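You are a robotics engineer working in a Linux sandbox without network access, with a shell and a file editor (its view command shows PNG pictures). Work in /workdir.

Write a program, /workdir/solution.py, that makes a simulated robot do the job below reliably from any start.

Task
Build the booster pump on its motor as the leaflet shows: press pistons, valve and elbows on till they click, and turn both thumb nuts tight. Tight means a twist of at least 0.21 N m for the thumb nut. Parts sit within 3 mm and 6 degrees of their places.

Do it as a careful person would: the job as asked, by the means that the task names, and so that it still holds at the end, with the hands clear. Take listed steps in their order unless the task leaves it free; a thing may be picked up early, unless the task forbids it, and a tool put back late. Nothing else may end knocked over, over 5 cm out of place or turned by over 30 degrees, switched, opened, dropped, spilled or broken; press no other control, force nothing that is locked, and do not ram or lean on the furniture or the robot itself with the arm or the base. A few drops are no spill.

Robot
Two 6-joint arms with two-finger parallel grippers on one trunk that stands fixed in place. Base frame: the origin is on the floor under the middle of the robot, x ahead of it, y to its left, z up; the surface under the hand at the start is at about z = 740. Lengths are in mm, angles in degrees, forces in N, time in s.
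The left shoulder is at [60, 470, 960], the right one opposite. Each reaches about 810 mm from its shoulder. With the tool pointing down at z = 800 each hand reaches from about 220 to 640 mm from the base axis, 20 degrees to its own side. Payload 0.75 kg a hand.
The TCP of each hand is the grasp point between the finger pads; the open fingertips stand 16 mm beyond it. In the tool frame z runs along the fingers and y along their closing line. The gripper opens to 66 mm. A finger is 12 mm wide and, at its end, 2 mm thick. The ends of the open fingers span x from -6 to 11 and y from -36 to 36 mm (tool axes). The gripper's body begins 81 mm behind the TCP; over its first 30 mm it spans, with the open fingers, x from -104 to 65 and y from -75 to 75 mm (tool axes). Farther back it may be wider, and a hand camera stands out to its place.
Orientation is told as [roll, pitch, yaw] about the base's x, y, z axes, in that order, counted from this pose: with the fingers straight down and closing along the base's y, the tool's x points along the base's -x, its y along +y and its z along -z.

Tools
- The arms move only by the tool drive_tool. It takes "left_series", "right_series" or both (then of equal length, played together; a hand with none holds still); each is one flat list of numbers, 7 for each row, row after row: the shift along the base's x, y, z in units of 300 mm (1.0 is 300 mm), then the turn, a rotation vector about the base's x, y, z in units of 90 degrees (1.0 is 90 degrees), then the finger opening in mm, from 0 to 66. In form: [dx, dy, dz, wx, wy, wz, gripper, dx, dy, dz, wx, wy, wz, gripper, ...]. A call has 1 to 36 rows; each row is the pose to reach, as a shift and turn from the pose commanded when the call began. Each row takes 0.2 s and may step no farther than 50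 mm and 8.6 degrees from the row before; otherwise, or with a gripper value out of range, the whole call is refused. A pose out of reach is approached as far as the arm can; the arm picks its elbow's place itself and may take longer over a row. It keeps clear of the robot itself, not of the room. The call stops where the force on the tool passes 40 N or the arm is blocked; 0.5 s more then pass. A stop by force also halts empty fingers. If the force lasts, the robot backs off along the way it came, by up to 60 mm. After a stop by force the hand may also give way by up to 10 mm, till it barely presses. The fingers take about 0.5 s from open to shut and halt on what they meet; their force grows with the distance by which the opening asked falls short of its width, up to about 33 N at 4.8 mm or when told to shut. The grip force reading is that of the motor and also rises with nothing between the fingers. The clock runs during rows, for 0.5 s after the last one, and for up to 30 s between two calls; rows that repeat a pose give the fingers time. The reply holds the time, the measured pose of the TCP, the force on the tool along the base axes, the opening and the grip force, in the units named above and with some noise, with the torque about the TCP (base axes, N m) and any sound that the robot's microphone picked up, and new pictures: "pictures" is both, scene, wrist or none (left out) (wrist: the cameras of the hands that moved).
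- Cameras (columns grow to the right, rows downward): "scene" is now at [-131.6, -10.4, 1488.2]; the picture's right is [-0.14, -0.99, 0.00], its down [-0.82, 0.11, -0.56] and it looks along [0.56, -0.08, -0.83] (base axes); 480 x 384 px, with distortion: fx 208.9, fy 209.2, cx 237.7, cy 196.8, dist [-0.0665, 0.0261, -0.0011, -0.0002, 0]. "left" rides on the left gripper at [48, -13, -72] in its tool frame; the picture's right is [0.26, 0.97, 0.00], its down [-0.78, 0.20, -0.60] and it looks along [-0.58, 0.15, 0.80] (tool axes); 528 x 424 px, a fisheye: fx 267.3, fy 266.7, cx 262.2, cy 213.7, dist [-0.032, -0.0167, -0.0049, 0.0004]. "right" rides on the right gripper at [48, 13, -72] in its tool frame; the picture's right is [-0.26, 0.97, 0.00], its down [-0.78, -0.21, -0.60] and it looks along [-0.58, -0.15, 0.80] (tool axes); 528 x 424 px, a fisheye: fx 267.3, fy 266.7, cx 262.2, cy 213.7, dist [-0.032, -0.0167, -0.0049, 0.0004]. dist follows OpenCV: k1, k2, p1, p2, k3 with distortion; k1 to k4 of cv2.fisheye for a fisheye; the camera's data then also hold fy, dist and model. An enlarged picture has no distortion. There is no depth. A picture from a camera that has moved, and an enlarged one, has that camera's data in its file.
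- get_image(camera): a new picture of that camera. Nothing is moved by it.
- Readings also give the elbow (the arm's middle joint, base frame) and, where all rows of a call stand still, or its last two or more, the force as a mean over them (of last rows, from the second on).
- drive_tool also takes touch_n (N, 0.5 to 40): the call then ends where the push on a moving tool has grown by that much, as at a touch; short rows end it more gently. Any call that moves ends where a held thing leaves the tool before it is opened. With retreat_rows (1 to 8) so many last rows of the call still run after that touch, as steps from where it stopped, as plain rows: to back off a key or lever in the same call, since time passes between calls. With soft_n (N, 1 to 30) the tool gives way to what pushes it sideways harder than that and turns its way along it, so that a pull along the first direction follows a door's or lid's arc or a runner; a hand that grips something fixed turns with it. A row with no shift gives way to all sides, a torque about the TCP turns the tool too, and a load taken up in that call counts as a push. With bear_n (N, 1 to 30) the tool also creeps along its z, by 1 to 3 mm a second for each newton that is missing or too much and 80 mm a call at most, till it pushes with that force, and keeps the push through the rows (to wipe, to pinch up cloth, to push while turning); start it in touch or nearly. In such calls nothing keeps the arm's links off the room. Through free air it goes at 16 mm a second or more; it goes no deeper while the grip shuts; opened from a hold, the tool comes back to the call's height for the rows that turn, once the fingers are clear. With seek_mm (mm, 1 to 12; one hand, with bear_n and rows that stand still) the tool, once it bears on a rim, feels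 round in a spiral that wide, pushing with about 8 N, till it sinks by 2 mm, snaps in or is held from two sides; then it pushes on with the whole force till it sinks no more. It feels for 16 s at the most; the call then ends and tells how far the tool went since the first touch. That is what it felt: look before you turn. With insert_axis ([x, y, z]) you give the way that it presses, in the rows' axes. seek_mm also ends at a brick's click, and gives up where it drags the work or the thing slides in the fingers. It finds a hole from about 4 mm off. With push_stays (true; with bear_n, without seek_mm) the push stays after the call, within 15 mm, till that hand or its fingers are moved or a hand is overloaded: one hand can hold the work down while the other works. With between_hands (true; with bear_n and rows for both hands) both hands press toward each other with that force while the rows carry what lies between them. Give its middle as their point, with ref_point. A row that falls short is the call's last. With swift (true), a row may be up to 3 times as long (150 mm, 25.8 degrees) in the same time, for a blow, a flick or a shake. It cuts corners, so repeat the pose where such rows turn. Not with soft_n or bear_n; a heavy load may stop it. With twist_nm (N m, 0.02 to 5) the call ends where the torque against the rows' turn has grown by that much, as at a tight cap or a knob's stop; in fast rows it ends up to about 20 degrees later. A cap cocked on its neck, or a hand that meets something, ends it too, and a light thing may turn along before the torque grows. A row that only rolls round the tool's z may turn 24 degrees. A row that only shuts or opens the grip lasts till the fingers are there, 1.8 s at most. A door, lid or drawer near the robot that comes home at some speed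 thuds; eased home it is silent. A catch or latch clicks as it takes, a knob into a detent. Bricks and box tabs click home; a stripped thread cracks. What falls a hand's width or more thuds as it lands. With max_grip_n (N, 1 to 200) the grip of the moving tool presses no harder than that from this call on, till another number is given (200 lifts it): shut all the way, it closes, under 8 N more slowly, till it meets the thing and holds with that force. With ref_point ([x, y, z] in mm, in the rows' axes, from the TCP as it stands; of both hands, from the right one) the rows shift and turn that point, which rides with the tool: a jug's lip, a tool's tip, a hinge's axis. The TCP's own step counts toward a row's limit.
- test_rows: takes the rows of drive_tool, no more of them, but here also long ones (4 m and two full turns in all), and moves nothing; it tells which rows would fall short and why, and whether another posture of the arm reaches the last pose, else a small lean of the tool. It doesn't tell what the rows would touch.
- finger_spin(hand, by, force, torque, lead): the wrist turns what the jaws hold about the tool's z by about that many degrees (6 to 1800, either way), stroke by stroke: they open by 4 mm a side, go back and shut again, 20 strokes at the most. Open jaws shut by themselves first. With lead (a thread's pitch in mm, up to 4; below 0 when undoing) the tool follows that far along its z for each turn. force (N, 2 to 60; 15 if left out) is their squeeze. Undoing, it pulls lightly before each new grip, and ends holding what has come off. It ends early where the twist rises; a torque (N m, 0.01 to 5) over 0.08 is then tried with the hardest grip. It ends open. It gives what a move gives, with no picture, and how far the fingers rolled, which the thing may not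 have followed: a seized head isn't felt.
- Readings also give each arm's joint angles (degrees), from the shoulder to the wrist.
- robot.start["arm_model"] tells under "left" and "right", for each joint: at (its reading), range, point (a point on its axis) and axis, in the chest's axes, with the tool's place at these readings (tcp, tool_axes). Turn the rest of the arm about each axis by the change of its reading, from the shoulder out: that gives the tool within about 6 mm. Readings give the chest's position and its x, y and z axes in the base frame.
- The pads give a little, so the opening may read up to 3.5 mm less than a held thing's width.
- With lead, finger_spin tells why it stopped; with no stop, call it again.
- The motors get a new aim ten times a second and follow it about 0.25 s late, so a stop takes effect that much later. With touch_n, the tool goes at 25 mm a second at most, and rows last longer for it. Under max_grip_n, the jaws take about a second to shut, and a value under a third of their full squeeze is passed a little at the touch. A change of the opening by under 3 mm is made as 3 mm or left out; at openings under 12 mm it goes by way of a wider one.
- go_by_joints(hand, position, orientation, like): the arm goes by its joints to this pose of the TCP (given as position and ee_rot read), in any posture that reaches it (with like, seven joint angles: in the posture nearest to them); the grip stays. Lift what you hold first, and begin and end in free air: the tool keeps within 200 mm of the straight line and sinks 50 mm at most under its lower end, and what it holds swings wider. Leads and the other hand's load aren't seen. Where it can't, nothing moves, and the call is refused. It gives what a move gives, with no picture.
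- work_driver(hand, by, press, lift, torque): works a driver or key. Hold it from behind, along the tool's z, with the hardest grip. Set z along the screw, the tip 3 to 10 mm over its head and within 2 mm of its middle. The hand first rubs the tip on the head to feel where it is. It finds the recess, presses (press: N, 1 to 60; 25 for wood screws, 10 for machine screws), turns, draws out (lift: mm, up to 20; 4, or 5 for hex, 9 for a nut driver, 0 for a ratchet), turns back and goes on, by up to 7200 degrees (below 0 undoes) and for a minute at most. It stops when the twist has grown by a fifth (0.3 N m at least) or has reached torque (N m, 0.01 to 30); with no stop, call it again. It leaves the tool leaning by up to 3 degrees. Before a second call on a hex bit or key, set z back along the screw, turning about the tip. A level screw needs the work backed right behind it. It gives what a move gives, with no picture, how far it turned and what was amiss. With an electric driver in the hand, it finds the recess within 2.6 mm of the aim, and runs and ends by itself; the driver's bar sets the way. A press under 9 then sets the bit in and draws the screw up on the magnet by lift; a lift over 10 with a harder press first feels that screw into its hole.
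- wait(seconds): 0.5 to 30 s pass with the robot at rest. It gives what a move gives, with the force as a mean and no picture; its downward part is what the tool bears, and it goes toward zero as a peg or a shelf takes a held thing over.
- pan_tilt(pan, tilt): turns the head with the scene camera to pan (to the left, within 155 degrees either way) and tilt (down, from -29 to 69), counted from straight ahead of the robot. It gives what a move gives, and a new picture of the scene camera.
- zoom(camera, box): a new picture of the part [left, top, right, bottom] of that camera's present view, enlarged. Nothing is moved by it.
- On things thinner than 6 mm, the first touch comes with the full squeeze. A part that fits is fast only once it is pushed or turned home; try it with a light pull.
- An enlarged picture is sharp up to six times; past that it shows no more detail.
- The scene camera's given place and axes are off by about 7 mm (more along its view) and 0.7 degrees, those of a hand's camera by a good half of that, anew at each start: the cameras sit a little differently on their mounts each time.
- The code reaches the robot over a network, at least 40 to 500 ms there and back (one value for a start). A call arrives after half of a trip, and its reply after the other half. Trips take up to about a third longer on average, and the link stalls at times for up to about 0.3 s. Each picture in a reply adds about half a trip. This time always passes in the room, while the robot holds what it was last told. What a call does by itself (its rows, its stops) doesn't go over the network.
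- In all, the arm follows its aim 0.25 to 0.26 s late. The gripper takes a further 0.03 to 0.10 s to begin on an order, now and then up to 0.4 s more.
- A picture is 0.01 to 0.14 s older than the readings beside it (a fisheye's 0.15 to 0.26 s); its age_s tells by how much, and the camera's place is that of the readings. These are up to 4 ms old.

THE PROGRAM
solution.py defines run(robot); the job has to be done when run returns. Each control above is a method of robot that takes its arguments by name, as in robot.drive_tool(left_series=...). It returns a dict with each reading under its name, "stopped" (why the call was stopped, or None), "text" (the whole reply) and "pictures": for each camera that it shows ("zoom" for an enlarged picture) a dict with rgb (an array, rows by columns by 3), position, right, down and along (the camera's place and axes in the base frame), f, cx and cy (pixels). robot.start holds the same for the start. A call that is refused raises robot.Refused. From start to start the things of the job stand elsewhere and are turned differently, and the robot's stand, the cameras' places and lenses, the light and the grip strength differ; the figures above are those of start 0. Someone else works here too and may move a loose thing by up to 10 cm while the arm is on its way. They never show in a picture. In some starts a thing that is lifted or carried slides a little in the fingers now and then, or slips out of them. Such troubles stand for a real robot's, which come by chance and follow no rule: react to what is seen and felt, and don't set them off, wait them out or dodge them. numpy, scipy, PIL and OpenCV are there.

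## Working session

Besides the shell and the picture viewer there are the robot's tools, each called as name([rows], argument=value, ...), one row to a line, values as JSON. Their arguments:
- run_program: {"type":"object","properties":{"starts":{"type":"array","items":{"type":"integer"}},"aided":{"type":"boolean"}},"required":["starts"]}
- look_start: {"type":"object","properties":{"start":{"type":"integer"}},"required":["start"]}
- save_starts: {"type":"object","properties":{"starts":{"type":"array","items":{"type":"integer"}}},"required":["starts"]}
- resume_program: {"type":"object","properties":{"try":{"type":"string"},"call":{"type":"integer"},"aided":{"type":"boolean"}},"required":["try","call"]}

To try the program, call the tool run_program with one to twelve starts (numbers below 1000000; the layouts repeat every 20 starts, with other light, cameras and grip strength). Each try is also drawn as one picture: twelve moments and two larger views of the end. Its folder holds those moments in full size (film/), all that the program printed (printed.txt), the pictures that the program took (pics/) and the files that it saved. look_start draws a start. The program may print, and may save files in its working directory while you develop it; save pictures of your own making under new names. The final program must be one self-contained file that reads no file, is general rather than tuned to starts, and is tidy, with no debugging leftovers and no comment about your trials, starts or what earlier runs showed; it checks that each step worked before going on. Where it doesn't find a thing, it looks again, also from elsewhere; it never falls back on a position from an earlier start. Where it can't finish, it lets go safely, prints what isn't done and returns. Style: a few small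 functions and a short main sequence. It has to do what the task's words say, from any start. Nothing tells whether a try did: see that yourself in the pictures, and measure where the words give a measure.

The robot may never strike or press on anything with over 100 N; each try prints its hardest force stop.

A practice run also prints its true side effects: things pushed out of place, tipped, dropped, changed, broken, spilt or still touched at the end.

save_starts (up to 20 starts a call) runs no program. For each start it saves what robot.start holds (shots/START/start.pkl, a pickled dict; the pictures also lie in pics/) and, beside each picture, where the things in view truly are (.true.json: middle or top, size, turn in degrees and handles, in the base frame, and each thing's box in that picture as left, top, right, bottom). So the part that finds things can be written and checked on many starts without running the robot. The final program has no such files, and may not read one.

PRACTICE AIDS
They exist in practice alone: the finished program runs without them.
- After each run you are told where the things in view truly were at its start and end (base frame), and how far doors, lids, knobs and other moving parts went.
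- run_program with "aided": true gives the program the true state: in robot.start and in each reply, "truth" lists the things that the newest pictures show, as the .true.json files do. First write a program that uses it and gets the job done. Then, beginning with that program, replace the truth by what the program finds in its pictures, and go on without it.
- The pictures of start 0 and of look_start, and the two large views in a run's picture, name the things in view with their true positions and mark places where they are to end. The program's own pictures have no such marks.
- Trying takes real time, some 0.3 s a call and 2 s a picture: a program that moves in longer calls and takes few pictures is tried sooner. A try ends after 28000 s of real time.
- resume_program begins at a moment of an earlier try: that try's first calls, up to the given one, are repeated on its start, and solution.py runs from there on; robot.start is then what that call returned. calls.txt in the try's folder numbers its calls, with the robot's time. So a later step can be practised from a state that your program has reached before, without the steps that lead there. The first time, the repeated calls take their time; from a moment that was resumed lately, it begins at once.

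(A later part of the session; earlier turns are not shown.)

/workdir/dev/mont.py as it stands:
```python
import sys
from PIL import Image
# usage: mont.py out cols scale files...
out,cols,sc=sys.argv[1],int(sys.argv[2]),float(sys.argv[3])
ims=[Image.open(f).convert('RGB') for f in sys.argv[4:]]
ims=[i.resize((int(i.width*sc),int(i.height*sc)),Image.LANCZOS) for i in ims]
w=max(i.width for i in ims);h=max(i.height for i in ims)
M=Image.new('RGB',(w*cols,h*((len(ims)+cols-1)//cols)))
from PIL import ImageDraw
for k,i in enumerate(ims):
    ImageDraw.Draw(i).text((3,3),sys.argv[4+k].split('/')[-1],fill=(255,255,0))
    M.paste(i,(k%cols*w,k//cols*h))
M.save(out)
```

```bash
cd /workdir; cat /tmp/g.sh; cat dev/p1.py; cat dev/fake.py; ls runs | tail -30
```

```text
awk '/==== step 10/{f=1} /==== step 11/{f=0} f' runs/$1/log.txt | grep -E "^\[[0-9]+\] (-- pick|-- put_down|GUIDED|PRINT|[LR] t|  fit.*gasket)" | sed -E 's/^\[([0-9]+)\] ([LR]) t[0-9]+ n[0-9]+ tips \(\S+ \S+ (\S+)\).* g ([0-9.]+) q.*/\2z\3:\4/; s/^\[[0-9]+\] [LR] t.* g ([0-9.]+) q.*/\1/; s/^\[[0-9]+\] +fit (p[0-9]+) .*sh ([0-9.]+).* d \(\S+ \S+ \S+ (\S+ \S+ \S+)\) sd.*/[\1 \2 \3]/' | awk '{ if ($0 ~ /^[0-9.]+$/) { if ($0<8 && $0!=last) printf "%s ", $0; last=$0 } else if ($0 ~ /-- /) printf "\n%s ", $0; else printf "%s ", $0 }'; echo
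from fake import *
def fake_clutter(n,rig):
    # mat between the trays, from the low-res start picture with the arms ignored
    pts=grid(rig.motor.T[:2,3],280,5);bad=np.zeros(len(pts),bool)
    h=next(p for p in rig.parts if p.kind is HOUSING);w=next(p for p in rig.parts if p.kind is BEARING)
    for T,c,half in ((h.T,(61,-50),(128,112)),(w.T,(48,-27),(135,118))):
        q=moved(inv(T),np.c_[pts,np.zeros(len(pts))])[:,:2]-c
        bad|=(abs(q)<half).all(1)
    bad|=pts[:,0]<(h.T[0,3]+w.T[0,3])/2-85
    bad|=pts[:,0]>rig.motor.T[0,3]+20
    q=moved(inv(rig.motor.T),np.c_[pts,np.zeros(len(pts))])[:,:2];bad|=(abs(q)<(80,60)).all(1)
    return pts[bad]
def route(rig,part,goal,entry):
    s=''
    try:
        for _ in range(5):
            g,pl=plan_route(rig,part,goal,entry)
            s+=f'{g.arm.side[0]}{180-tilt_of(g.T):.0f}'+(f'w{g.width:.0f}' if part.kind is ELBOW else '')
            if pl is None: break
            part.put(None,pl,spread(0,0));s+='>' if is_upright(pl) else '~'
    except Trouble: s+='NONE'
    return s
if __name__=='__main__':
  names=sys.argv[1].split(',')
  for n in map(int,sys.argv[2:] or range(20)):
    rig=fake_rig(n);s=f'{n:2}';rig.clutter=fake_clutter(n,rig);t0=time.time()
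    for kind,on,seat,entry in leaflet(0):
        part=next(p for p in rig.parts if p.kind is kind and p.parent is None);sup=next(p for p in rig.parts if p.kind is on)
        do=any(kind.name.startswith(x) for x in names)
        if do: s+=f' {kind.name[:2]}:'+route(rig,part,sup.T@seat,entry)
        part.put(sup,seat,spread(0,0))
        if kind is NUT and do:
            arm,g,h=plan_turning(rig,part);s+=f'[{arm.side[0]}{np.ptp(h):.0f}/{180-tilt_of(g):.0f}]'
    print(s,f'{time.time()-t0:.0f}s',flush=True)
from lib import *
class FakeRobot:
    def __init__(s,n): s.start=pickle.load(open(f'/workdir/shots/{n}/start.pkl','rb'))
NAMES={k.name:k for k in KINDS};NAMES['pump motor']=MOTOR;NAMES['pump elbow']=ELBOW
def all_things(n):
    T={}
    for c in ('scene','left','right'):
        for t in json.load(open(f'/workdir/shots/{n}/pics/000_{c}.true.json'))['things']: T[(t['name'],tuple(t['centre']))]=t
    return list(T.values())
def true_pose(t):
    k=NAMES[t['name']];T=at(*t['centre'][:2],TABLE_Z+k.stands,t['yaw'])
    return T@at(-9.8) if k is ELBOW else T
REF=None
def fake_rig(n):
    rig=Rig(FakeRobot(n));things=all_things(n)
    things.sort(key=lambda t:KINDS.index(NAMES[t['name']]))
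    def add(k,T):
        p=next(p for p in rig.lost if p.kind is k);p.put(None,T,spread(0,0));rig.lost.remove(p);rig.parts.append(p);return p
    for t in things:
        if any(p.kind is NAMES[t['name']] for p in rig.lost): e=add(NAMES[t['name']],true_pose(t))
    if rig.lost: add(ELBOW,e.T@at(58,30))
    assert not rig.lost
    return rig
027_start0
028_start0
029_start0
030_start0
031_start0
032_start0
033_start0
034_start0
035_start0
036_start0
036_start12
036_start5
036_start8
037_start20
037_start26
037_start29
037_start32
038_start0
039_start21
039_start35
039_start46
039_start52
040_start63
040_start66
040_start72
040_start79
041_start81
041_start86
041_start93
041_start95
```

```bash
cd /workdir && cat dev/hooks.py; cat dev/build.py; cat dev/j1.py; cat dev/ev.sh dev/lg.sh
```

```text
# ================= dev hooks
import pickle, time, traceback, os, sys, io
np.set_printoptions(precision=2, suppress=True, linewidth=250)
CFG = dict(stop=99, resume=None, draw=True)
#CFG
_S = dict(calls=0, pic=None, n=0, clock=0, t0=time.time())
_log = open('log.txt', 'w', buffering=1)
_fits = open('fits.pkl', 'wb')
def LOG(*a): print(f"[{_S['calls']}]", *a, file=_log)
def F(v, p=1): return '(' + ' '.join(f'{x:.{p}f}' for x in np.ravel(v)) + ')'
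class Rec:
    def __init__(s, robot): s.r = robot; s.start = robot.start; s.Refused = robot.Refused; s.f = open('replies.pkl', 'wb'); s.dump('start', {}, robot.start)
    def dump(s, name, kw, o):
        o2 = dict(o); o2['pictures'] = {k: {**p, 'rgb': cv2.imencode('.png', np.asarray(p['rgb']), [cv2.IMWRITE_PNG_COMPRESSION, 1])[1]} for k, p in (o.get('pictures') or {}).items()}
        pickle.dump((name, kw, o2), s.f); s.f.flush()
    def __getattr__(s, name):
        def f(**kw):
            o = getattr(s.r, name)(**kw); _S['calls'] += 1; _S['clock'] = o.get('clock', _S['clock']); s.dump(name, kw, o)
            if o.get('truth'): _S['truth'] = o['truth']
            if o.get('stopped'): LOG('STOPPED', o['stopped'])
            for k in o:
                if any(w in k for w in ('sound', 'reach', 'heard', 'short', 'micro')): LOG('KEY', k, o[k])
            for l in o['text'].split('\n'):
                if any(w in l for w in ('click', 'thud', 'crack', 'slid', 'left the')): LOG('TEXT', l)
            return o
        return f
def wrap_(owner, name, before=None, after=None):
    g = owner if isinstance(owner, dict) else None
    if g is not None and name not in g: return
    if g is None and not hasattr(owner, name): return
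    orig = g[name] if g is not None else getattr(owner, name)
    def f(*a, **k):
        b = before(*a, **k) if before else None
        r = orig(*a, **k)
        if after: after(r, b, *a, **k)
        return r
    if g is not None: g[name] = f
    else: setattr(owner, name, f)
def nm(t): return t.kind.name if hasattr(t, 'kind') else type(t).__name__
def _flush():
    if _S['pic'] is not None and CFG['draw']: cv2.imwrite(f"fit_{_S['picn']:04d}.jpg", _S['im'][..., ::-1], [cv2.IMWRITE_JPEG_QUALITY, 88])
def _overlay(pic, solids, T, others):
    if pic is not _S['pic']: _S['pic'] = pic; _S['picn'] = getattr(pic, 'number', _S['calls']); _S['im'] = pic.image.clip(0, 255).astype(np.uint8)
    P, t = pic.outline(solids, T, others)
    if len(P):
        uv, n = pic.project(P, t, T); close = max(1, .2 * pic.f / T[2, 3]); d, g = pic.nearest_edges(uv, n, 2 * close)
        for u, ok in zip(uv, (g > 0) & (abs(d) < close)): cv2.circle(_S['im'], tuple((u * 16).astype(int).tolist()), 16, (0, 255, 0) if ok else (255, 0, 0), -1, cv2.LINE_AA, 4)
    _flush(); return len(P)
wrap_(Picture, '__init__', after=lambda r, b, s, *a, **k: setattr(s, 'number', _S['calls']))
wrap_(Picture, 'fit', after=lambda r, b, s, solids, T, cov, others=(): _S.update(fit=(r, solids, T, cov, others)))
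def _loc(r, b, rig, pic, cam, thing, *a, **k):
    if 'fit' not in _S: return
    fit, solids, T, cov, others = _S.pop('fit'); n = _overlay(pic, solids, fit.T, others)
    if r and hasattr(thing, 'kind'): _P(_fits).dump((pic.number, thing.kind, fit.T, fit.share, others)); _fits.flush()
    d = untwist(inv(T) @ fit.T); d[:3] = thing.T[:3, :3] @ d[:3]
    LOG(f"  fit p{pic.number} {cam.name:5} {nm(thing):13} {'ok ' if r else 'BAD'} sh {fit.share:.2f} me {fit.merit:.2f} n {n} d", F(d), 'sd', F(np.sqrt(np.diag(cov))), f'{time.time() - b:.1f}s')
wrap_(Rig, 'locate', before=lambda *a, **k: time.time(), after=_loc)
def _line(r, b, arm, frame, T, *a, **k): _S['aim'] = (frame, T)
wrap_(Arm, 'nudge', before=lambda arm, frame, T, *a: _line(0, 0, arm, frame, T)); wrap_(Arm, 'line_to', after=_line); wrap_(Arm, 'swing_to', after=_line)
def _send(r, b, arm, aims, **k):
    s = ''
    if _S.get('aim'):
        fr, T = _S.pop('aim'); s = f"{nm(fr)} to {F(T[:3, 3])} err {F((fr.T - T)[:3, 3])} rot {F(untwist(fr.T @ inv(T))[3:])}"
    else: s = f"tips {F(arm.fingers.T[:3, 3])}"
    LOG(f"{arm.side[0].upper()} t{_S['clock']:.0f} n{len(aims)}", s, 'F', F(arm.force), 'M', arm.twist, f'g {arm.fingers.opening}', 'q', F(arm.joints.read, 0), k or '')
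wrap_(Arm, 'send', after=_send)
G = globals()
wrap_(G, 'plan_route', before=lambda *a: time.time(), after=lambda r, b, rig, part, *a, **k: LOG('plan', r[0].arm.side, nm(part), f'w{r[0].width} lean {180 - tilt_of(r[0].T):.0f} heading {yaw_of(r[0].T @ DOWN):.0f} world lean {180 - tilt_of(part.T @ r[0].T):.0f}', '' if r[1] is None else f'via {F(r[1][:3, 3], 0)} tilt {tilt_of(r[1]):.0f}', f'{time.time() - b:.0f}s'))
wrap_(G, 'height_over_seat', after=lambda r, b, rig, arm, part, support, seat, about: LOG('SEAT', nm(part), about, r if r is None else F(untwist(inv(seat) @ part.local))))
wrap_(G, 'examine', after=lambda r, b, rig, part, spot: LOG('EXAMINE', r, nm(part), F(spot, 0), F(part.T[:3, 3]), f'tilt {tilt_of(part.T):.0f}'))
wrap_(G, 'search', after=lambda r, b, pic, cam, kind, att, level, place, extent, doubt: doubt[3] > 2 and LOG('  search', f'p{pic.number}', kind.name, f'tilt {tilt_of(att):.0f}', *(f'{s:.2f}/{f.share:.2f}{F((cam @ f.T)[:3, 3], 0)}' for s, f in sorted(r, key=lambda e: -e[0])[:2])))
wrap_(G, 'turn_lightly', after=lambda r, b, *a: r and LOG('DRAG'))
wrap_(G, 'is_guided', after=lambda r, b, rig, arm, part, support, goal, entry: LOG('GUIDED', r, nm(part), F(untwist(inv(goal) @ part.T) - [0, 0, entry, 0, 0, 0])))
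wrap_(G, 'put_on', after=lambda r, b, *a: LOG('felt', r))
wrap_(G, 'check_nut', after=lambda r, b, rig, arm, nut: LOG('nut', F(nut.local[:3, 3]), F(yaw_of(nut.local) % (360 / 14)), 'motor', F(untwist(rig.motor.T))))
wrap_(G, 'turn_firmly', after=lambda r, b, arm, nut, grip, headings: LOG('FIRM', r, arm.twist))
wrap_(G, 'adopt', after=lambda r, b, rig, pic, cam, part, T: LOG('found', cam.name, nm(part), F(part.T[:3, 3], 0), F(yaw_of(part.T), 0)))
wrap_(Picture, 'painted', after=lambda r, b, s, paint, T, others=(): others and LOG('paint', f'{r:.2f}'))
_print = print
def print(*a, **k):
    if 'file' not in k: _print(f"[{_S['calls']}] PRINT", *a, file=_log)
    _print(*a, **k)
wrap_(G, 'calibrate', after=lambda r, b, rig, arm: LOG('offsets', F(arm.joints.offsets, 2), 'label', rig.label, 'motor', F(untwist(rig.motor.T), 1)))
for _n in 'enter slide pick bring_over line_up let_go press measure put_down push_home tighten stand_back find recover'.split():
    wrap_(G, _n, before=lambda *a, _n=_n, **k: LOG('--', _n) if _n != 'travel' else None)
class _P(pickle.Pickler):
    def persistent_id(s, o):
        if isinstance(o, Rec): return 'robot'
        if isinstance(o, Kind): return 'K' + o.name
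        if isinstance(o, type) and G.get(o.__name__) is o and o.__module__ == Rig.__module__: return 'C' + o.__name__
        if isinstance(o, list):
            for k in G.values():
                if isinstance(k, Kind) and k.solids is o: return 'S' + k.name
class _U(pickle.Unpickler):
    def persistent_load(s, i):
        if i == 'robot': return s.robot
        if i[0] == 'C': return G[i[1:]]
        k = next(k for k in G.values() if isinstance(k, Kind) and k.name == i[1:]); return k if i[0] == 'K' else k.solids
def checkpoint(rig, i):
    with open(f'state_{i}.pkl', 'wb') as f: _P(f).dump((rig, _S['calls']))
    LOG(f'==== checkpoint {i} real {time.time() - _S["t0"]:.0f}s')
    for p in rig.parts:
        if p.parent is not None or p is rig.motor: LOG('     ', nm(p), F(untwist(inv(rig.motor.T) @ p.T if p is not rig.motor else p.T)))
def run(robot):
    robot = Rec(robot)
    try:
        if CFG['resume']:
            u = _U(open(f"/workdir/runs/{CFG['resume'][0]}/state_{CFG['resume'][1]}.pkl", 'rb')); u.robot = robot; rig, _S['calls'] = u.load(); first = CFG['resume'][1]
        else:
            rig = Rig(robot); first = 0
            if not persist(rig, get_ready): return
        _S['rig'] = rig
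        if 'pre' in G: pre(rig)
        STEPS = leaflet(180 * (rig.label < 0))
        for i in range(min(first, len(STEPS)), len(STEPS) + 1):
            checkpoint(rig, i)
            if i >= min(CFG['stop'], len(STEPS)): break
            LOG('==== step', i, STEPS[i][0].name, f"t{_S['clock']:.0f}")
            if not do_step(rig, *STEPS[i]): print('FAILED at step', i, STEPS[i][0].name); break
        if 'extra' in G: extra(rig)
        persist(rig, stand_back)
    except Exception as e:
        LOG(traceback.format_exc()); print('EXC', repr(e)[:300])
"""python3 dev/build.py final | dev [cfg python] [extra file]"""
import glob,sys
s=''.join(open(f).read().rstrip('\n')+'\n\n\n' for f in sorted(glob.glob('/workdir/src/*.py'))).rstrip('\n')+'\n'
if sys.argv[1]=='dev':
    s+=open('/workdir/dev/hooks.py').read().replace('#CFG','CFG.update(%s)'%(sys.argv[2] if len(sys.argv)>2 else ''))
    for f in sys.argv[3:]: s+=open(f).read()
compile(s,'solution.py','exec');open('/workdir/solution.py','w').write(s)
from lib import *
def load(run):
    f=open(glob.glob(f'/workdir/runs/{run}*/replies.pkl')[0],'rb');L=[]
    while 1:
        try: L.append(pickle.load(f))
        except EOFError: return L
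def rp(o,s): return pose(Rotation.from_euler('xyz',o[s+'_ee_rot'],degrees=True).as_matrix(),o[s+'_position'])@DOWN
def series(run,side):
    L=load(run);lk=Linkage([60,470 if side=='left' else -470,960]);out=[]
    C=rp(L[0][2],side);C[:3,:3]=DOWN[:3,:3]
    for i,(n,kw,o) in enumerate(L):
        if side+'_position' not in o: continue
        rows=kw.get(side+'_series');path=[]
        if rows:
            for r in np.reshape(rows,(-1,7)):
                path.append(pose(Rotation.from_rotvec(r[3:6]*90,degrees=True).as_matrix()@C[:3,:3],C[:3,3]+r[:3]*300))
            C=path[-1]
        q=lk.inverse(rp(o,side));J=lk.jacobian(q);R=lk.forward(q)[:3,:3]
        tau=np.degrees((R@J[:3]).T@o[side+'_ft_force'])/1000+(R@J[3:]).T@o[side+'_torque']
        out.append(dict(i=i,t=o['clock'],q=q,c=lk.inverse(C),n=len(path),tau=tau,name=n))
    return out
if __name__=='__main__':
    S=series('009',sys.argv[1])
    for a,b in zip(S,S[1:]):
        if int(sys.argv[2])<=b['i']<=int(sys.argv[3]):
            print(b['i'],f"{b['t']-a['t']:.1f} n{b['n']}",' | '.join(f"{b['c'][j]-a['c'][j]:5.2f} {b['q'][j]-a['q'][j]:5.2f} {b['c'][j]-b['q'][j]:5.2f} {b['tau'][j]:5.1f}" for j in (0,1,2,4)))
def zoompic(L,i):
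    p=L[i][2]['pictures']['zoom'];return Picture(cv2.imdecode(p['rgb'],1),p['f'],p['cx'],p['cy'])
class _UU(pickle.Unpickler):
    def find_class(s,m,n): return globals()[n] if n in globals() and m not in('numpy','collections') and not m.startswith('numpy') else super().find_class(m,n)
    def persistent_load(s,i):
        if i=='robot': return None
        if i[0]=='C': return globals()[i[1:]]
        k=next(k for k in KINDS if k.name==i[1:]);return k if i[0]=='K' else k.solids
def loadfits(run):
    f=open(glob.glob(f'/workdir/runs/{run}*/fits.pkl')[0],'rb');L=[]
    while 1:
        try: L.append(_UU(f).load())
        except EOFError: return L
def state(run,i): return _UU(open(glob.glob(f'/workdir/runs/{run}*/state_{i}.pkl')[0],'rb')).load()[0]
# dev/ev.sh RUN from to : events, with the false searches left out
awk -v a=$2 -v b=$3 '{n=substr($1,2)+0; if (n>=a && n<=b) print}' runs/$1/log.txt | grep -E "==== step|PRINT|STOPPED|EXAMINE|TRUTH|plan|DROPPING|KEY|GUIDED False|FIRM|DRAG" | grep -v -E "heard (snap|thud)" | sed -E "s/'foot_top_z': //; s/; the commanded pose.*//; s/\(the readings.*//; s/\.0//g; s/'tilt': /t/g; s/\[[0-9]+, [0-9]+, [0-9]+\], (-?[0-9]+), \{/y\1 {/g" | awk '{k=$0; sub(/^\[[0-9]+\] /,"",k); if (k ~ /^TRUTH/) { if (k!=lt) print; lt=k } else if (k ~ /^EXAMINE False/) nf++; else if (!(k in seen) || k !~ /PRINT|STOPPED/) { if (nf) print "  (" nf " false)"; nf=0; print; seen[k]=1 }; if (k ~ /==== step/) delete seen }' | cut -c1-${4:-150}
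#!/bin/bash
# lg.sh run from to : compact log
awk -v a=$2 -v b=$3 '{n=$1; gsub(/[\[\]]/,"",n); if ((n+0>=a && n+0<=b) || $1 !~ /^\[/) print}' /workdir/runs/$1*/log.txt | sed -E 's/ q \([^)]*\)//; s/ M \([^)]*\)//; s/ [0-9.]+s$//; s/\{.max_grip_n.: 200\}//; s/ sd \(.*//; s/ n[0-9]+ / /' | cut -c1-${4:-150}
```

```bash
cd /workdir; for r in 040_start63 040_start66 040_start72 040_start79 041_start86 041_start95; do echo == $r; grep -E "plan .*gasket" runs/$r/log.txt | cut -c1-120; bash /tmp/g.sh $r | cut -c1-420; done; awk '/==== step 10/{f=1} /==== step 11/{f=0} f' runs/041_start95/log.txt | grep "fit.*gasket" | head -8 | cut -c1-80
```

```text
== 040_start63
[459] plan left head gasket 2.5 lean 15 heading -7

[461] -- pick [p464 0.98 -0.0 -0.0 -0.9] [p466 0.93 -0.0 0.0 -0.1] Lz751.0:5.3 5.3 [p473 0.84 -1.0 0.8 1.4] [p479 0.77 -0.1 -0.1 0.3] [p480 0.95 -0.0 -0.8 0.4] [p482 0.77 0.0 0.0 -0.0] [p483 0.93 -0.0 -0.1 0.1] [p489 0.86 0.1 0.8 -0.2] [p490 0.91 -0.5 -0.9 0.3] [490] GUIDED True head gasket (0.3 0.3 -11.2 0.2 1.0 -0.0) Lz912.3:5.3 Lz912.0:13.2 [p494 0.94 -0.2 0.5 0.1] [p495 0.95 -0.0 -0.3 0.1] 
== 040_start66
[456] plan left head gasket 8.0 lean 40 heading 14
[482] plan left head gasket 7.2 lean 40 heading -166
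[550] plan left head gasket 7.1 lean 40 heading -166
[618] plan left head gasket 7.1 lean 40 heading -166

[458] -- pick [p460 0.97 0.0 -0.1 -0.2] [p462 0.97 -0.1 -0.1 -0.1] Lz752.3:4.1 4.1 [p468 0.98 0.5 -0.4 -0.9] [470] PRINT Trouble: the head gasket slipped out of the fingers. [p482 0.57 -1.5 1.5 -1.1] 
[483] -- pick [p486 0.34 -0.0 0.0 -2.1] [p487 0.33 0.0 -0.1 -4.1] [487] PRINT Trouble: the head gasket is not where it was. Lz797.3:27.6 [p550 0.45 -2.5 -1.8 0.0] 
[551] -- pick [p554 0.36 -0.1 -0.0 0.9] [p555 0.34 -0.0 -0.0 0.5] [555] PRINT Trouble: the head gasket is not where it was. Lz798.5:27.9 [p618 0.47 -2.2 -0.8 0.0] 
[619] -- pick [p622 0.35 -0.0 -0.0 0.8] [p623 0.35 -0.0 -0.0 0.5] [623] PRINT Trouble: the head gasket is not where it was. Lz799.3:28.5 [628] PRINT FAILED at step 10 head gasket 
== 040_start72
[559] plan None head gasket inf 
[559] plan left head gasket 0.4 lean 0 heading -0
[559] plan right head gasket 2.9 lean 20 heading 14
[559] plan left head gasket 0.7 lean 10 heading -0
[559] plan right head gasket 4.2 lean 30 heading 0
[559] plan left head gasket 0.7 lean 0 heading -0
[559] plan right head gasket 2.7 lean 20 heading 14
[559] plan left head gasket 1.0 lean 10 heading -14
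[559] plan right head gasket 3.0 lean 25 heading 14
[559] plan left head gasket 0.5 lean 5 heading -0
[559] plan right head gasket 2.7 lean 20 heading 14
[559] plan left head gasket 0.5 lean 0 heading -0
[559] plan right head gasket 2.6 lean 20 heading -7
[559] plan left head gasket 0.4 lean 5 heading -0
[559] plan right head gasket 3.1 lean 20 heading 7
[559] plan left head gasket 0.4 lean 5 heading -0
[559] plan right head gasket 3.0 lean 20 heading 14
[559] plan left head gasket 0.5 lean 5 heading -0
[559] plan right head gasket 3.4 lean 20 heading 7
[559] plan left head gasket 0.2 lean 0 heading -0
[559] plan right head gasket 4.3 lean 30 heading -14
[559] plan left head gasket 0.5 lean 0 heading 7
[559] plan right head gasket 3.9 lean 25 heading -166
[559] plan left head gasket 0.4 lean 10 heading -0
[559] plan None head gasket inf 
[583] plan right head gasket 2.7 lean 20 heading 173

[561] -- pick [p564 1.00 -0.1 -0.1 -0.0] [p566 0.99 -0.1 -0.0 -0.1] Lz749.2:6.0 6.0 
[570] -- put_down [p571 0.93 -1.4 -0.3 -0.7] Lz739.2:6.0 Lz739.4:17.8 
[586] -- pick [p590 1.00 0.0 0.0 -0.0] [p592 1.00 -0.0 0.0 0.0] Rz742.1:17.8 Rz742.1:4.0 Rz742.1:4.0 5.5 [p603 0.99 3.9 -3.9 7.7] 4.0 4.0 [p610 0.88 -0.3 -0.1 -0.8] [p611 0.94 -0.2 0.2 -0.0] [p614 0.81 -0.0 0.0 -0.0] [p615 0.93 -0.1 0.0 -0.0] [p620 0.88 -0.7 -0.1 -0.2] [p621 0.90 -0.2 0.0 0.0] [621] GUIDED True head gasket (0.4 0.6 -8.1 -0.4 -0.9 -0.2) Rz919.1:4.0 Rz919.1:13.0 [p625 0.93 0.2 0.2 0.1] [p626 0.93 0.1 -
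== 040_start79
[547] plan None head gasket inf 
[547] plan left head gasket 1.5 lean 20 heading -14
[547] plan right head gasket 6.0 lean 30 heading 21
[547] plan left head gasket 4.2 lean 35 heading -14
[547] plan None head gasket inf 
[547] plan left head gasket 3.2 lean 25 heading -21
[547] plan right head gasket 3.5 lean 20 heading 7
[547] plan left head gasket 3.9 lean 30 heading -21
[547] plan right head gasket 6.7 lean 30 heading 21
[547] plan left head gasket 2.4 lean 25 heading 14
[547] plan right head gasket 3.1 lean 15 heading -7
[547] plan left head gasket 3.3 lean 25 heading 21
[547] plan right head gasket 4.4 lean 30 heading 0
[547] plan left head gasket 2.1 lean 25 heading 7
[547] plan right head gasket 6.6 lean 35 heading -21
[547] plan left head gasket 1.3 lean 20 heading -0
[547] plan right head gasket 3.3 lean 15 heading -7
[547] plan left head gasket 1.1 lean 15 heading -7
[547] plan right head gasket 4.5 lean 20 heading -21
[547] plan left head gasket 2.0 lean 30 heading -0
[547] plan None head gasket inf 
[547] plan left head gasket 1.1 lean 20 heading -0
[547] plan right head gasket 6.5 lean 35 heading -159
[547] plan left head gasket 2.9 lean 35 heading -0
[547] plan None head gasket inf 
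[574] plan right head gasket 3.2 lean 15 heading 173

[549] -- pick [p551 0.99 0.0 0.0 -0.2] [p553 0.96 0.0 -0.0 0.0] Lz752.0:5.8 5.8 
[558] -- put_down [p559 0.89 1.1 -0.4 -1.6] Lz742.1:5.8 Lz742.0:17.3 
[577] -- pick [p580 1.00 0.1 0.1 -0.6] [p582 1.00 0.1 -0.0 0.0] Rz741.3:18.5 Rz741.4:4.4 Rz743.5:4.4 4.4 [p593 0.98 0.3 -0.1 5.9] 4.4 [p600 0.95 0.2 0.2 0.5] [p601 0.87 -0.3 0.2 0.0] [p603 0.95 0.0 -0.0 -0.0] [p604 0.93 -0.1 0.1 -0.1] [p613 0.93 1.0 0.5 0.3] [p614 0.90 -0.1 0.1 0.0] [614] GUIDED True head gasket (-0.1 1.0 -6.0 1.0 0.1 0.2) Rz919.0:4.4 Rz919.0:13.4 [p618 0.95 0.5 0.4 0.7] [p619 0.91 -0.5 -0.2 -0.1] 
== 041_start86
[469] plan left head gasket w6.2 lean 45 heading 21 world lean 45  0s
[498] plan left head gasket w6.2 lean 40 heading -14 world lean 43  0s
[535] plan left head gasket w6.2 lean 40 heading -14 world lean 40  1s
[571] plan left head gasket w6.2 lean 40 heading -14 world lean 40  0s

[471] -- pick [p473 0.98 -0.0 -0.1 -0.8] [p475 0.98 -0.0 -0.1 -0.1] Lz753.7:5.1 4.6 [p480 0.87 3.0 0.4 1.2] 5.5 [482] PRINT Trouble: the head gasket slipped out of the fingers. [p496 0.89 0.0 0.0 -0.0] [p498 0.97 0.1 -0.2 0.0] 
[499] -- pick [p501 0.96 0.1 0.1 -0.1] [p503 0.97 -0.1 0.2 -0.0] Lz752.0:17.7 Lz750.5:5.8 Lz750.4:5.8 5.8 [p514 0.32 -1.4 2.9 0.3] [p515 0.69 -17.9 3.2 -6.4] [515] PRINT Trouble: the head gasket sits too far askew in the fingers. [p516 0.71 0.0 0.1 -0.1] 
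[518] -- put_down [p519 0.71 0.1 -0.1 -0.1] 5.8 Lz746.9:5.8 Lz747.8:17.7 
[535] -- pick [p538 1.00 0.0 0.1 -3.5] [p540 1.00 -0.0 0.0 -0.0] Lz744.1:17.5 Lz743.8:4.1 Lz744.0:3.9 3.9 [p552 0.65 -0.4 0.1 -3.4] [552] PRINT Trouble: the head gasket sits too far askew in the fingers. [p553 0.92 0.6 -0.3 3.5] 
[554] -- put_down [p555 0.87 0.1 -0.3 0.6] Lz744.4:3.9 Lz744.8:17.9 
[571] -- pick [p574 1.00 0.0 -0.1 -0.5] [p576 1.00 -0.0 -0.0 0.0] Lz743.8:18.4 Lz743.8:4.1 Lz743.9:4.1 4.1 [p590 0.87 -0.7 -0.5 0.1] 4.1 [p597 0.83 0.3 -0.0 0.1] [p598 0.93 -0.2 -0.2 0.1] [p600 0.82 0.1 0.1 0.0] [p601 0.95 -0.0 -0.1 0.0] [p611 0.83 -1.6 -0.4 -0.5] [p612 0.96 -0.1 -0.2 0.2] [612] GUIDED True head gasket (-0.1 -0.2 -6.6 -1.5 0.2 -0.6) Lz921.9:4.1 Lz920.9:13.1 [p616 0.86 -0.2 -0.0 -0.2] [p617 0.96 0.2 0
== 041_start95
[521] plan left head gasket w6.2 lean 15 heading 173 world lean 15 via (455 55 740) tilt 0 7s
[543] plan right head gasket w6.2 lean 30 heading -173 world lean 30  1s

[523] -- pick [p525 1.00 0.0 -0.1 0.0] [p527 0.96 0.1 -0.1 -0.1] Lz750.9:5.5 5.5 
[531] -- put_down [p532 0.89 0.7 -1.2 0.3] Lz741.8:5.5 Lz741.9:17.9 
[545] -- pick [p549 1.00 -0.0 0.1 0.3] [p551 1.00 -0.0 0.1 0.0] Rz743.5:18.3 Rz743.2:5.1 Rz745.7:4.7 4.7 [p562 0.58 0.1 -6.9 5.5] 4.3 3.9 [p570 0.37 2.2 -1.3 -0.6] [p571 0.39 3.0 -1.9 1.7] [p572 0.49 1.2 -1.6 -3.4] [p573 0.70 3.4 3.8 12.4] [574] PRINT Trouble: the head gasket slipped out of the fingers. [p583 0.65 -0.1 0.1 -0.1] [p584 0.55 0.2 -0.1 -0.1] [p585 0.69 -0.1 0.1 -0.3] [p586 0.56 0.2 -0.0 -0.1] 
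[525]   fit p525 left  head gasket   ok  sh 1.00 me 1.00 n 186 d (-0.8 0.1 0.1 0
[527]   fit p527 left  head gasket   ok  sh 0.96 me 0.96 n 162 d (0.1 -0.2 0.2 0
[532]   fit p532 left  head gasket   ok  sh 0.89 me 0.88 n 123 d (-0.0 0.7 -0.1 
[549]   fit p549 right head gasket   ok  sh 1.00 me 0.99 n 229 d (0.3 2.1 1.0 -0
[551]   fit p551 right head gasket   ok  sh 1.00 me 0.99 n 174 d (-0.2 0.3 0.5 -
[562]   fit p562 right head gasket   ok  sh 0.58 me 0.52 n 149 d (-0.2 2.2 0.3 0
[571]   fit p570 right head gasket   BAD sh 0.37 me 0.35 n 146 d (0.3 0.4 0.9 2.
[571]   fit p571 left  head gasket   BAD sh 0.39 me 0.37 n 163 d (0.5 0.7 -0.2 3
```

```bash
cd /workdir && python3 dev/mont.py /tmp/m.jpg 3 0.85 runs/041_start95/fit_0525.jpg runs/041_start95/fit_0527.jpg runs/041_start95/fit_0532.jpg runs/041_start86/fit_0475.jpg runs/041_start86/fit_0480.jpg runs/041_start95/fit_0562.jpg
```

```text
(no output)
```

View /tmp/m.jpg

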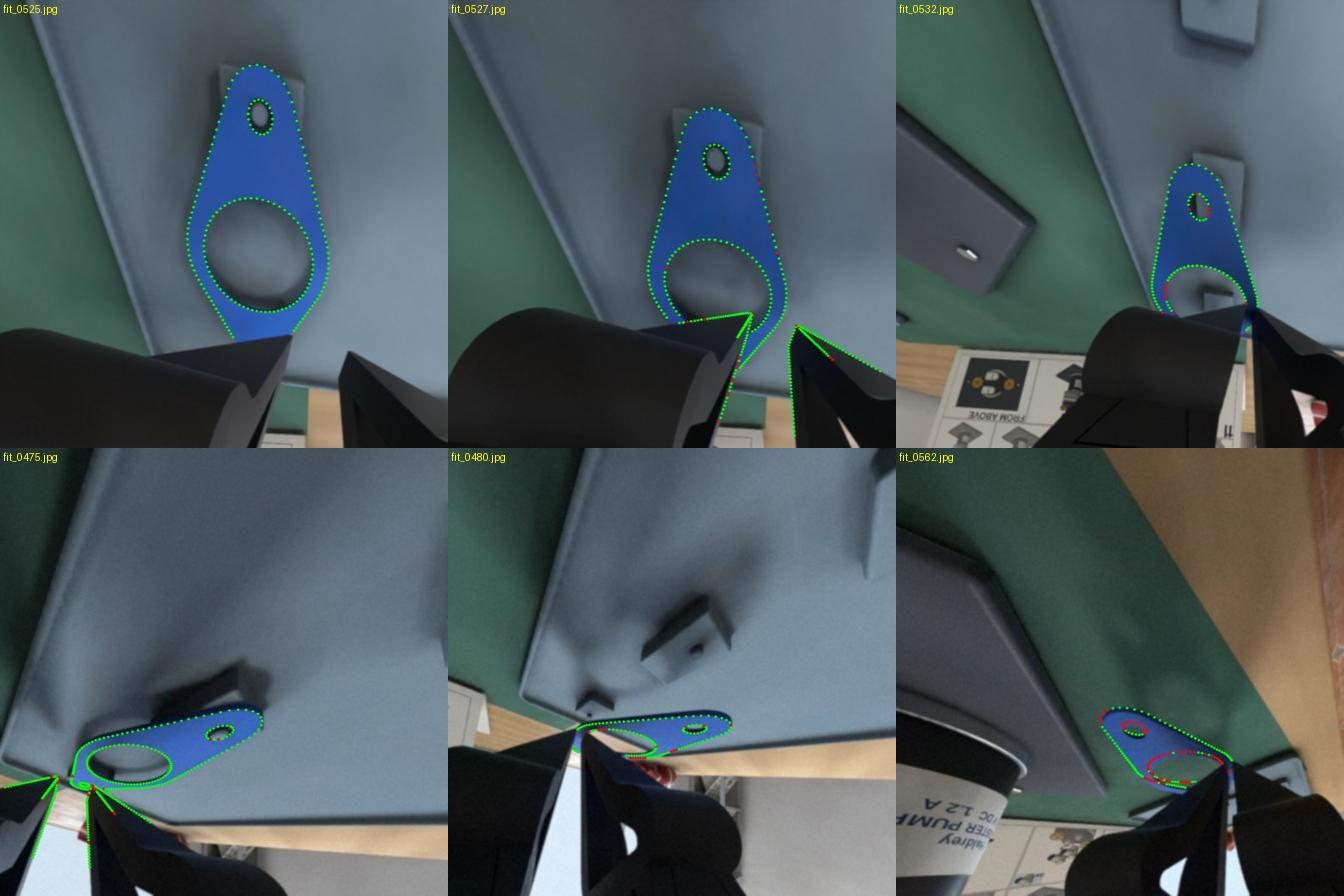

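```bash
cd /workdir && for r in 041_start86 040_start79; do grep -E "==== (step|checkpoint)" runs/$r/log.txt | awk '/checkpoint/{real=$6} /step/{printf "%s %s %s real %s | ", $1,$4,$NF,real}'; echo; tail -1 runs/$r/log.txt | cut -c1-60; grep "==== checkpoint 16" runs/$r/log.txt; done; awk '/==== step 12/{f=1} /==== step 13/{f=0} f' runs/041_start86/log.txt | grep -E "nut \(|DRAG|FIRM" | cut -c1-60 | tr '\n' ';' | cut -c1-1500; cat dev/x2.py
```

```text
[29] 0 t85 real 146s | [69] 1 t139 real 231s | [103] 2 t182 real 296s | [151] 3 t246 real 396s | [199] 4 t300 real 483s | [240] 5 t354 real 604s | [279] 6 t402 real 715s | [331] 7 t476 real 873s | [371] 8 t528 real 1004s | [420] 9 t584 real 1149s | [469] 10 t649 real 1273s | [617] 11 t863 real 1535s | [718] 12 t1032 real 1869s | [1097] 13 t1606 real 3926s | [1457] 14 t2151 real 5454s | [1501] 15 t2205 real 5558s | 
[1544] R t2266 n22 Fingers to (380.0 -470.0 990.0) err (-0.0
[1540] ==== checkpoint 16 real 5663s
[36] 0 t96 real 159s | [73] 1 t142 real 227s | [119] 2 t204 real 320s | [223] 3 t361 real 540s | [262] 4 t422 real 632s | [303] 5 t475 real 726s | [345] 6 t545 real 855s | [384] 7 t596 real 969s | [425] 8 t651 real 1090s | [506] 9 t783 real 1292s | [547] 10 t848 real 1422s | [619] 11 t974 real 1619s | [670] 12 t1050 real 1837s | [864] 13 t1439 real 3391s | [1013] 14 t1761 real 4368s | [1060] 15 t1822 real 4498s | 
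[1107] R t1895 n19 Fingers to (380.0 -470.0 990.0) err (-6.8
[1103] ==== checkpoint 16 real 4629s
[744] GUIDED True thumb nut (-0.0 0.2 -4.4 -0.6 0.5 -0.0);[759] nut (-42.4 -0.2 64.9) (22.2) motor (518.4 -34.6 851.2 ;[774] nut (-42.4 -0.2 64.2) (5.2) motor (517.2 -35.8 851.2 -;[789] nut (-42.4 -0.2 64.1) (19.7) motor (517.2 -36.1 851.2 ;[800] nut (-42.3 -0.2 63.8) (19.2) motor (517.2 -36.2 851.2 ;[812] nut (-42.3 -0.2 63.8) (6.2) motor (517.2 -36.3 851.2 -;[823] nut (-42.3 -0.2 63.5) (22.2) motor (517.2 -36.5 851.2 ;[834] nut (-42.3 -0.2 63.1) (22.0) motor (517.2 -36.5 851.2 ;[846] nut (-42.3 -0.2 63.0) (3.6) motor (517.2 -36.9 851.2 -;[856] nut (-42.3 -0.2 62.6) (0.6) motor (517.2 -37.1 851.2 -;[866] nut (-42.3 -0.3 62.5) (12.1) motor (516.9 -37.3 851.2 ;[880] nut (-42.3 -0.3 62.0) (18.6) motor (517.4 -36.5 851.2 ;[896] nut (-42.2 -0.4 61.5) (9.3) motor (517.5 -36.4 851.2 -;[912] nut (-42.2 -0.4 61.1) (22.0) motor (517.4 -36.8 851.2 ;[939] nut (-42.1 -0.4 60.8) (14.3) motor (517.1 -36.7 851.2 ;[948] nut (-42.1 -0.5 60.3) (22.0) motor (517.1 -36.9 851.2 ;[956] DRAG;[960] nut (-42.1 -0.5 60.0) (5.2) motor (517.2 -37.0 851.3 -;[978] FIRM False 0.09;[982] nut (-42.2 -0.5 59.7) (20.5) motor (517.1 -36.9 851.2 ;[1003] FIRM False 0.1;[1007] nut (-42.2 -0.5 59.3) (7.0) motor (517.3 -36.8 851.3 ;[1026] FIRM False 0.05;[1030] nut (-42.2 -0.5 59.0) (21.0) motor (517.4 -36.6 851.3;[1048] FIRM False 0.08;[1052] nut (-42.2 -0.5 58.7) (7.8) motor (517.6 -36.5 851.3 ;[1071] FIRM False 0.07;[1075] nut (-42.2 -0.5 58.3) (20.5) motor (517.8 -36.2 851.3;[1095] FIRM True 0.44;[1097]       th

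# ---- mixed wave: drop experiment in some layouts, re-tightening test in the others
DROP_AT = [(419, 19), (448, -82)]
_X = dict(drop=False, done=collections.Counter(), rnd=np.random.default_rng(5), loose=False, armed=False)
def pre(rig):
    _X['drop'] = any(norm(rig.motor.T[:2, 3] - p) < 15 for p in DROP_AT); _X['rnd'] = np.random.default_rng(int(abs(rig.motor.T[1, 3])))
    LOG('DROP MODE', _X['drop'])
def truth_of(kind):
    return [(t['centre'], t.get('size'), t.get('yaw'), {k: v for k, v in t.items() if k not in ('name', 'centre', 'size', 'yaw', 'box')}) for t in _S.get('truth', []) if kind.name in t['name']]
wrap_(G, 'examine', after=lambda r, b, rig, part, spot: LOG('TRUTH', truth_of(part.kind)))
_travel = travel
def travel(rig, arm, frame, T, opening=66):
    if not (_X['armed'] and frame is arm.held): return _travel(rig, arm, frame, T, opening)
    _X['armed'] = False
    path = arm.swing_to(frame, at(z=max(floor(rig, T[:3, 3]) - T[2, 3], 0)) @ T, functools.partial(floor, rig))
    k = int(_X['rnd'].uniform(0, .4) * len(path)) + 1
    _S.pop('aim', None)
    arm.follow(path[:k]); LOG('DROPPING', nm(frame), F(frame.T[:3, 3], 0)); arm.opening = min(arm.width + 14, 66); arm.follow(path[k:k + 3]); arm.lose_hold()
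_do_step = do_step
def loose_test(rig, part, goal, entry):
    if part in rig.lost: recover(rig, part)
    arm = fetch(rig, part, goal, entry)
    if _X['armed']: travel(rig, arm, part, at(z=entry + 26) @ goal)
    put_down(rig, arm, part, free_places(rig, part, part.kind.attitudes, 8))
def do_step(rig, kind, on, seat, entry):
    if not _X['drop']:
        ok = _do_step(rig, kind, on, seat, entry)
        if ok and kind is NUT and seat[0, 3] > 0: persist(rig, retighten)
        return ok
    _X['armed'] = True
    part = next(part for part in rig.parts + rig.lost if part.kind is kind and part.parent is None and not hasattr(part, 'had')); part.had = 1
    support = next(part for part in rig.parts + rig.lost if part.kind is on)
    if _X['loose']: persist(rig, loose_test, part, (support.T if on is MOTOR else rig.motor.T @ at(z=30)) @ seat, entry)
    elif not persist(rig, mount, part, support, seat, entry): _X['loose'] = True; print('LOOSE from', kind.name)
    return True
def retighten(rig):
    LOG('RETIGHTEN')
    nut = next(p for p in rig.parts if p.kind is NUT and p.local[0, 3] < 0)
    check_motor(rig, rig.left); arm, grip, headings = plan_turning(rig, nut); park(rig, rig.other(arm))
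    travel(rig, arm, arm.fingers, around_nut(nut, grip, headings[0], 22), NUT_OPEN)
    reach_for(rig, arm, nut, grip, headings[0]); turn_firmly(arm, nut, grip, headings); let_go(arm, NUT_OPEN); check_nut(rig, arm, nut)
```

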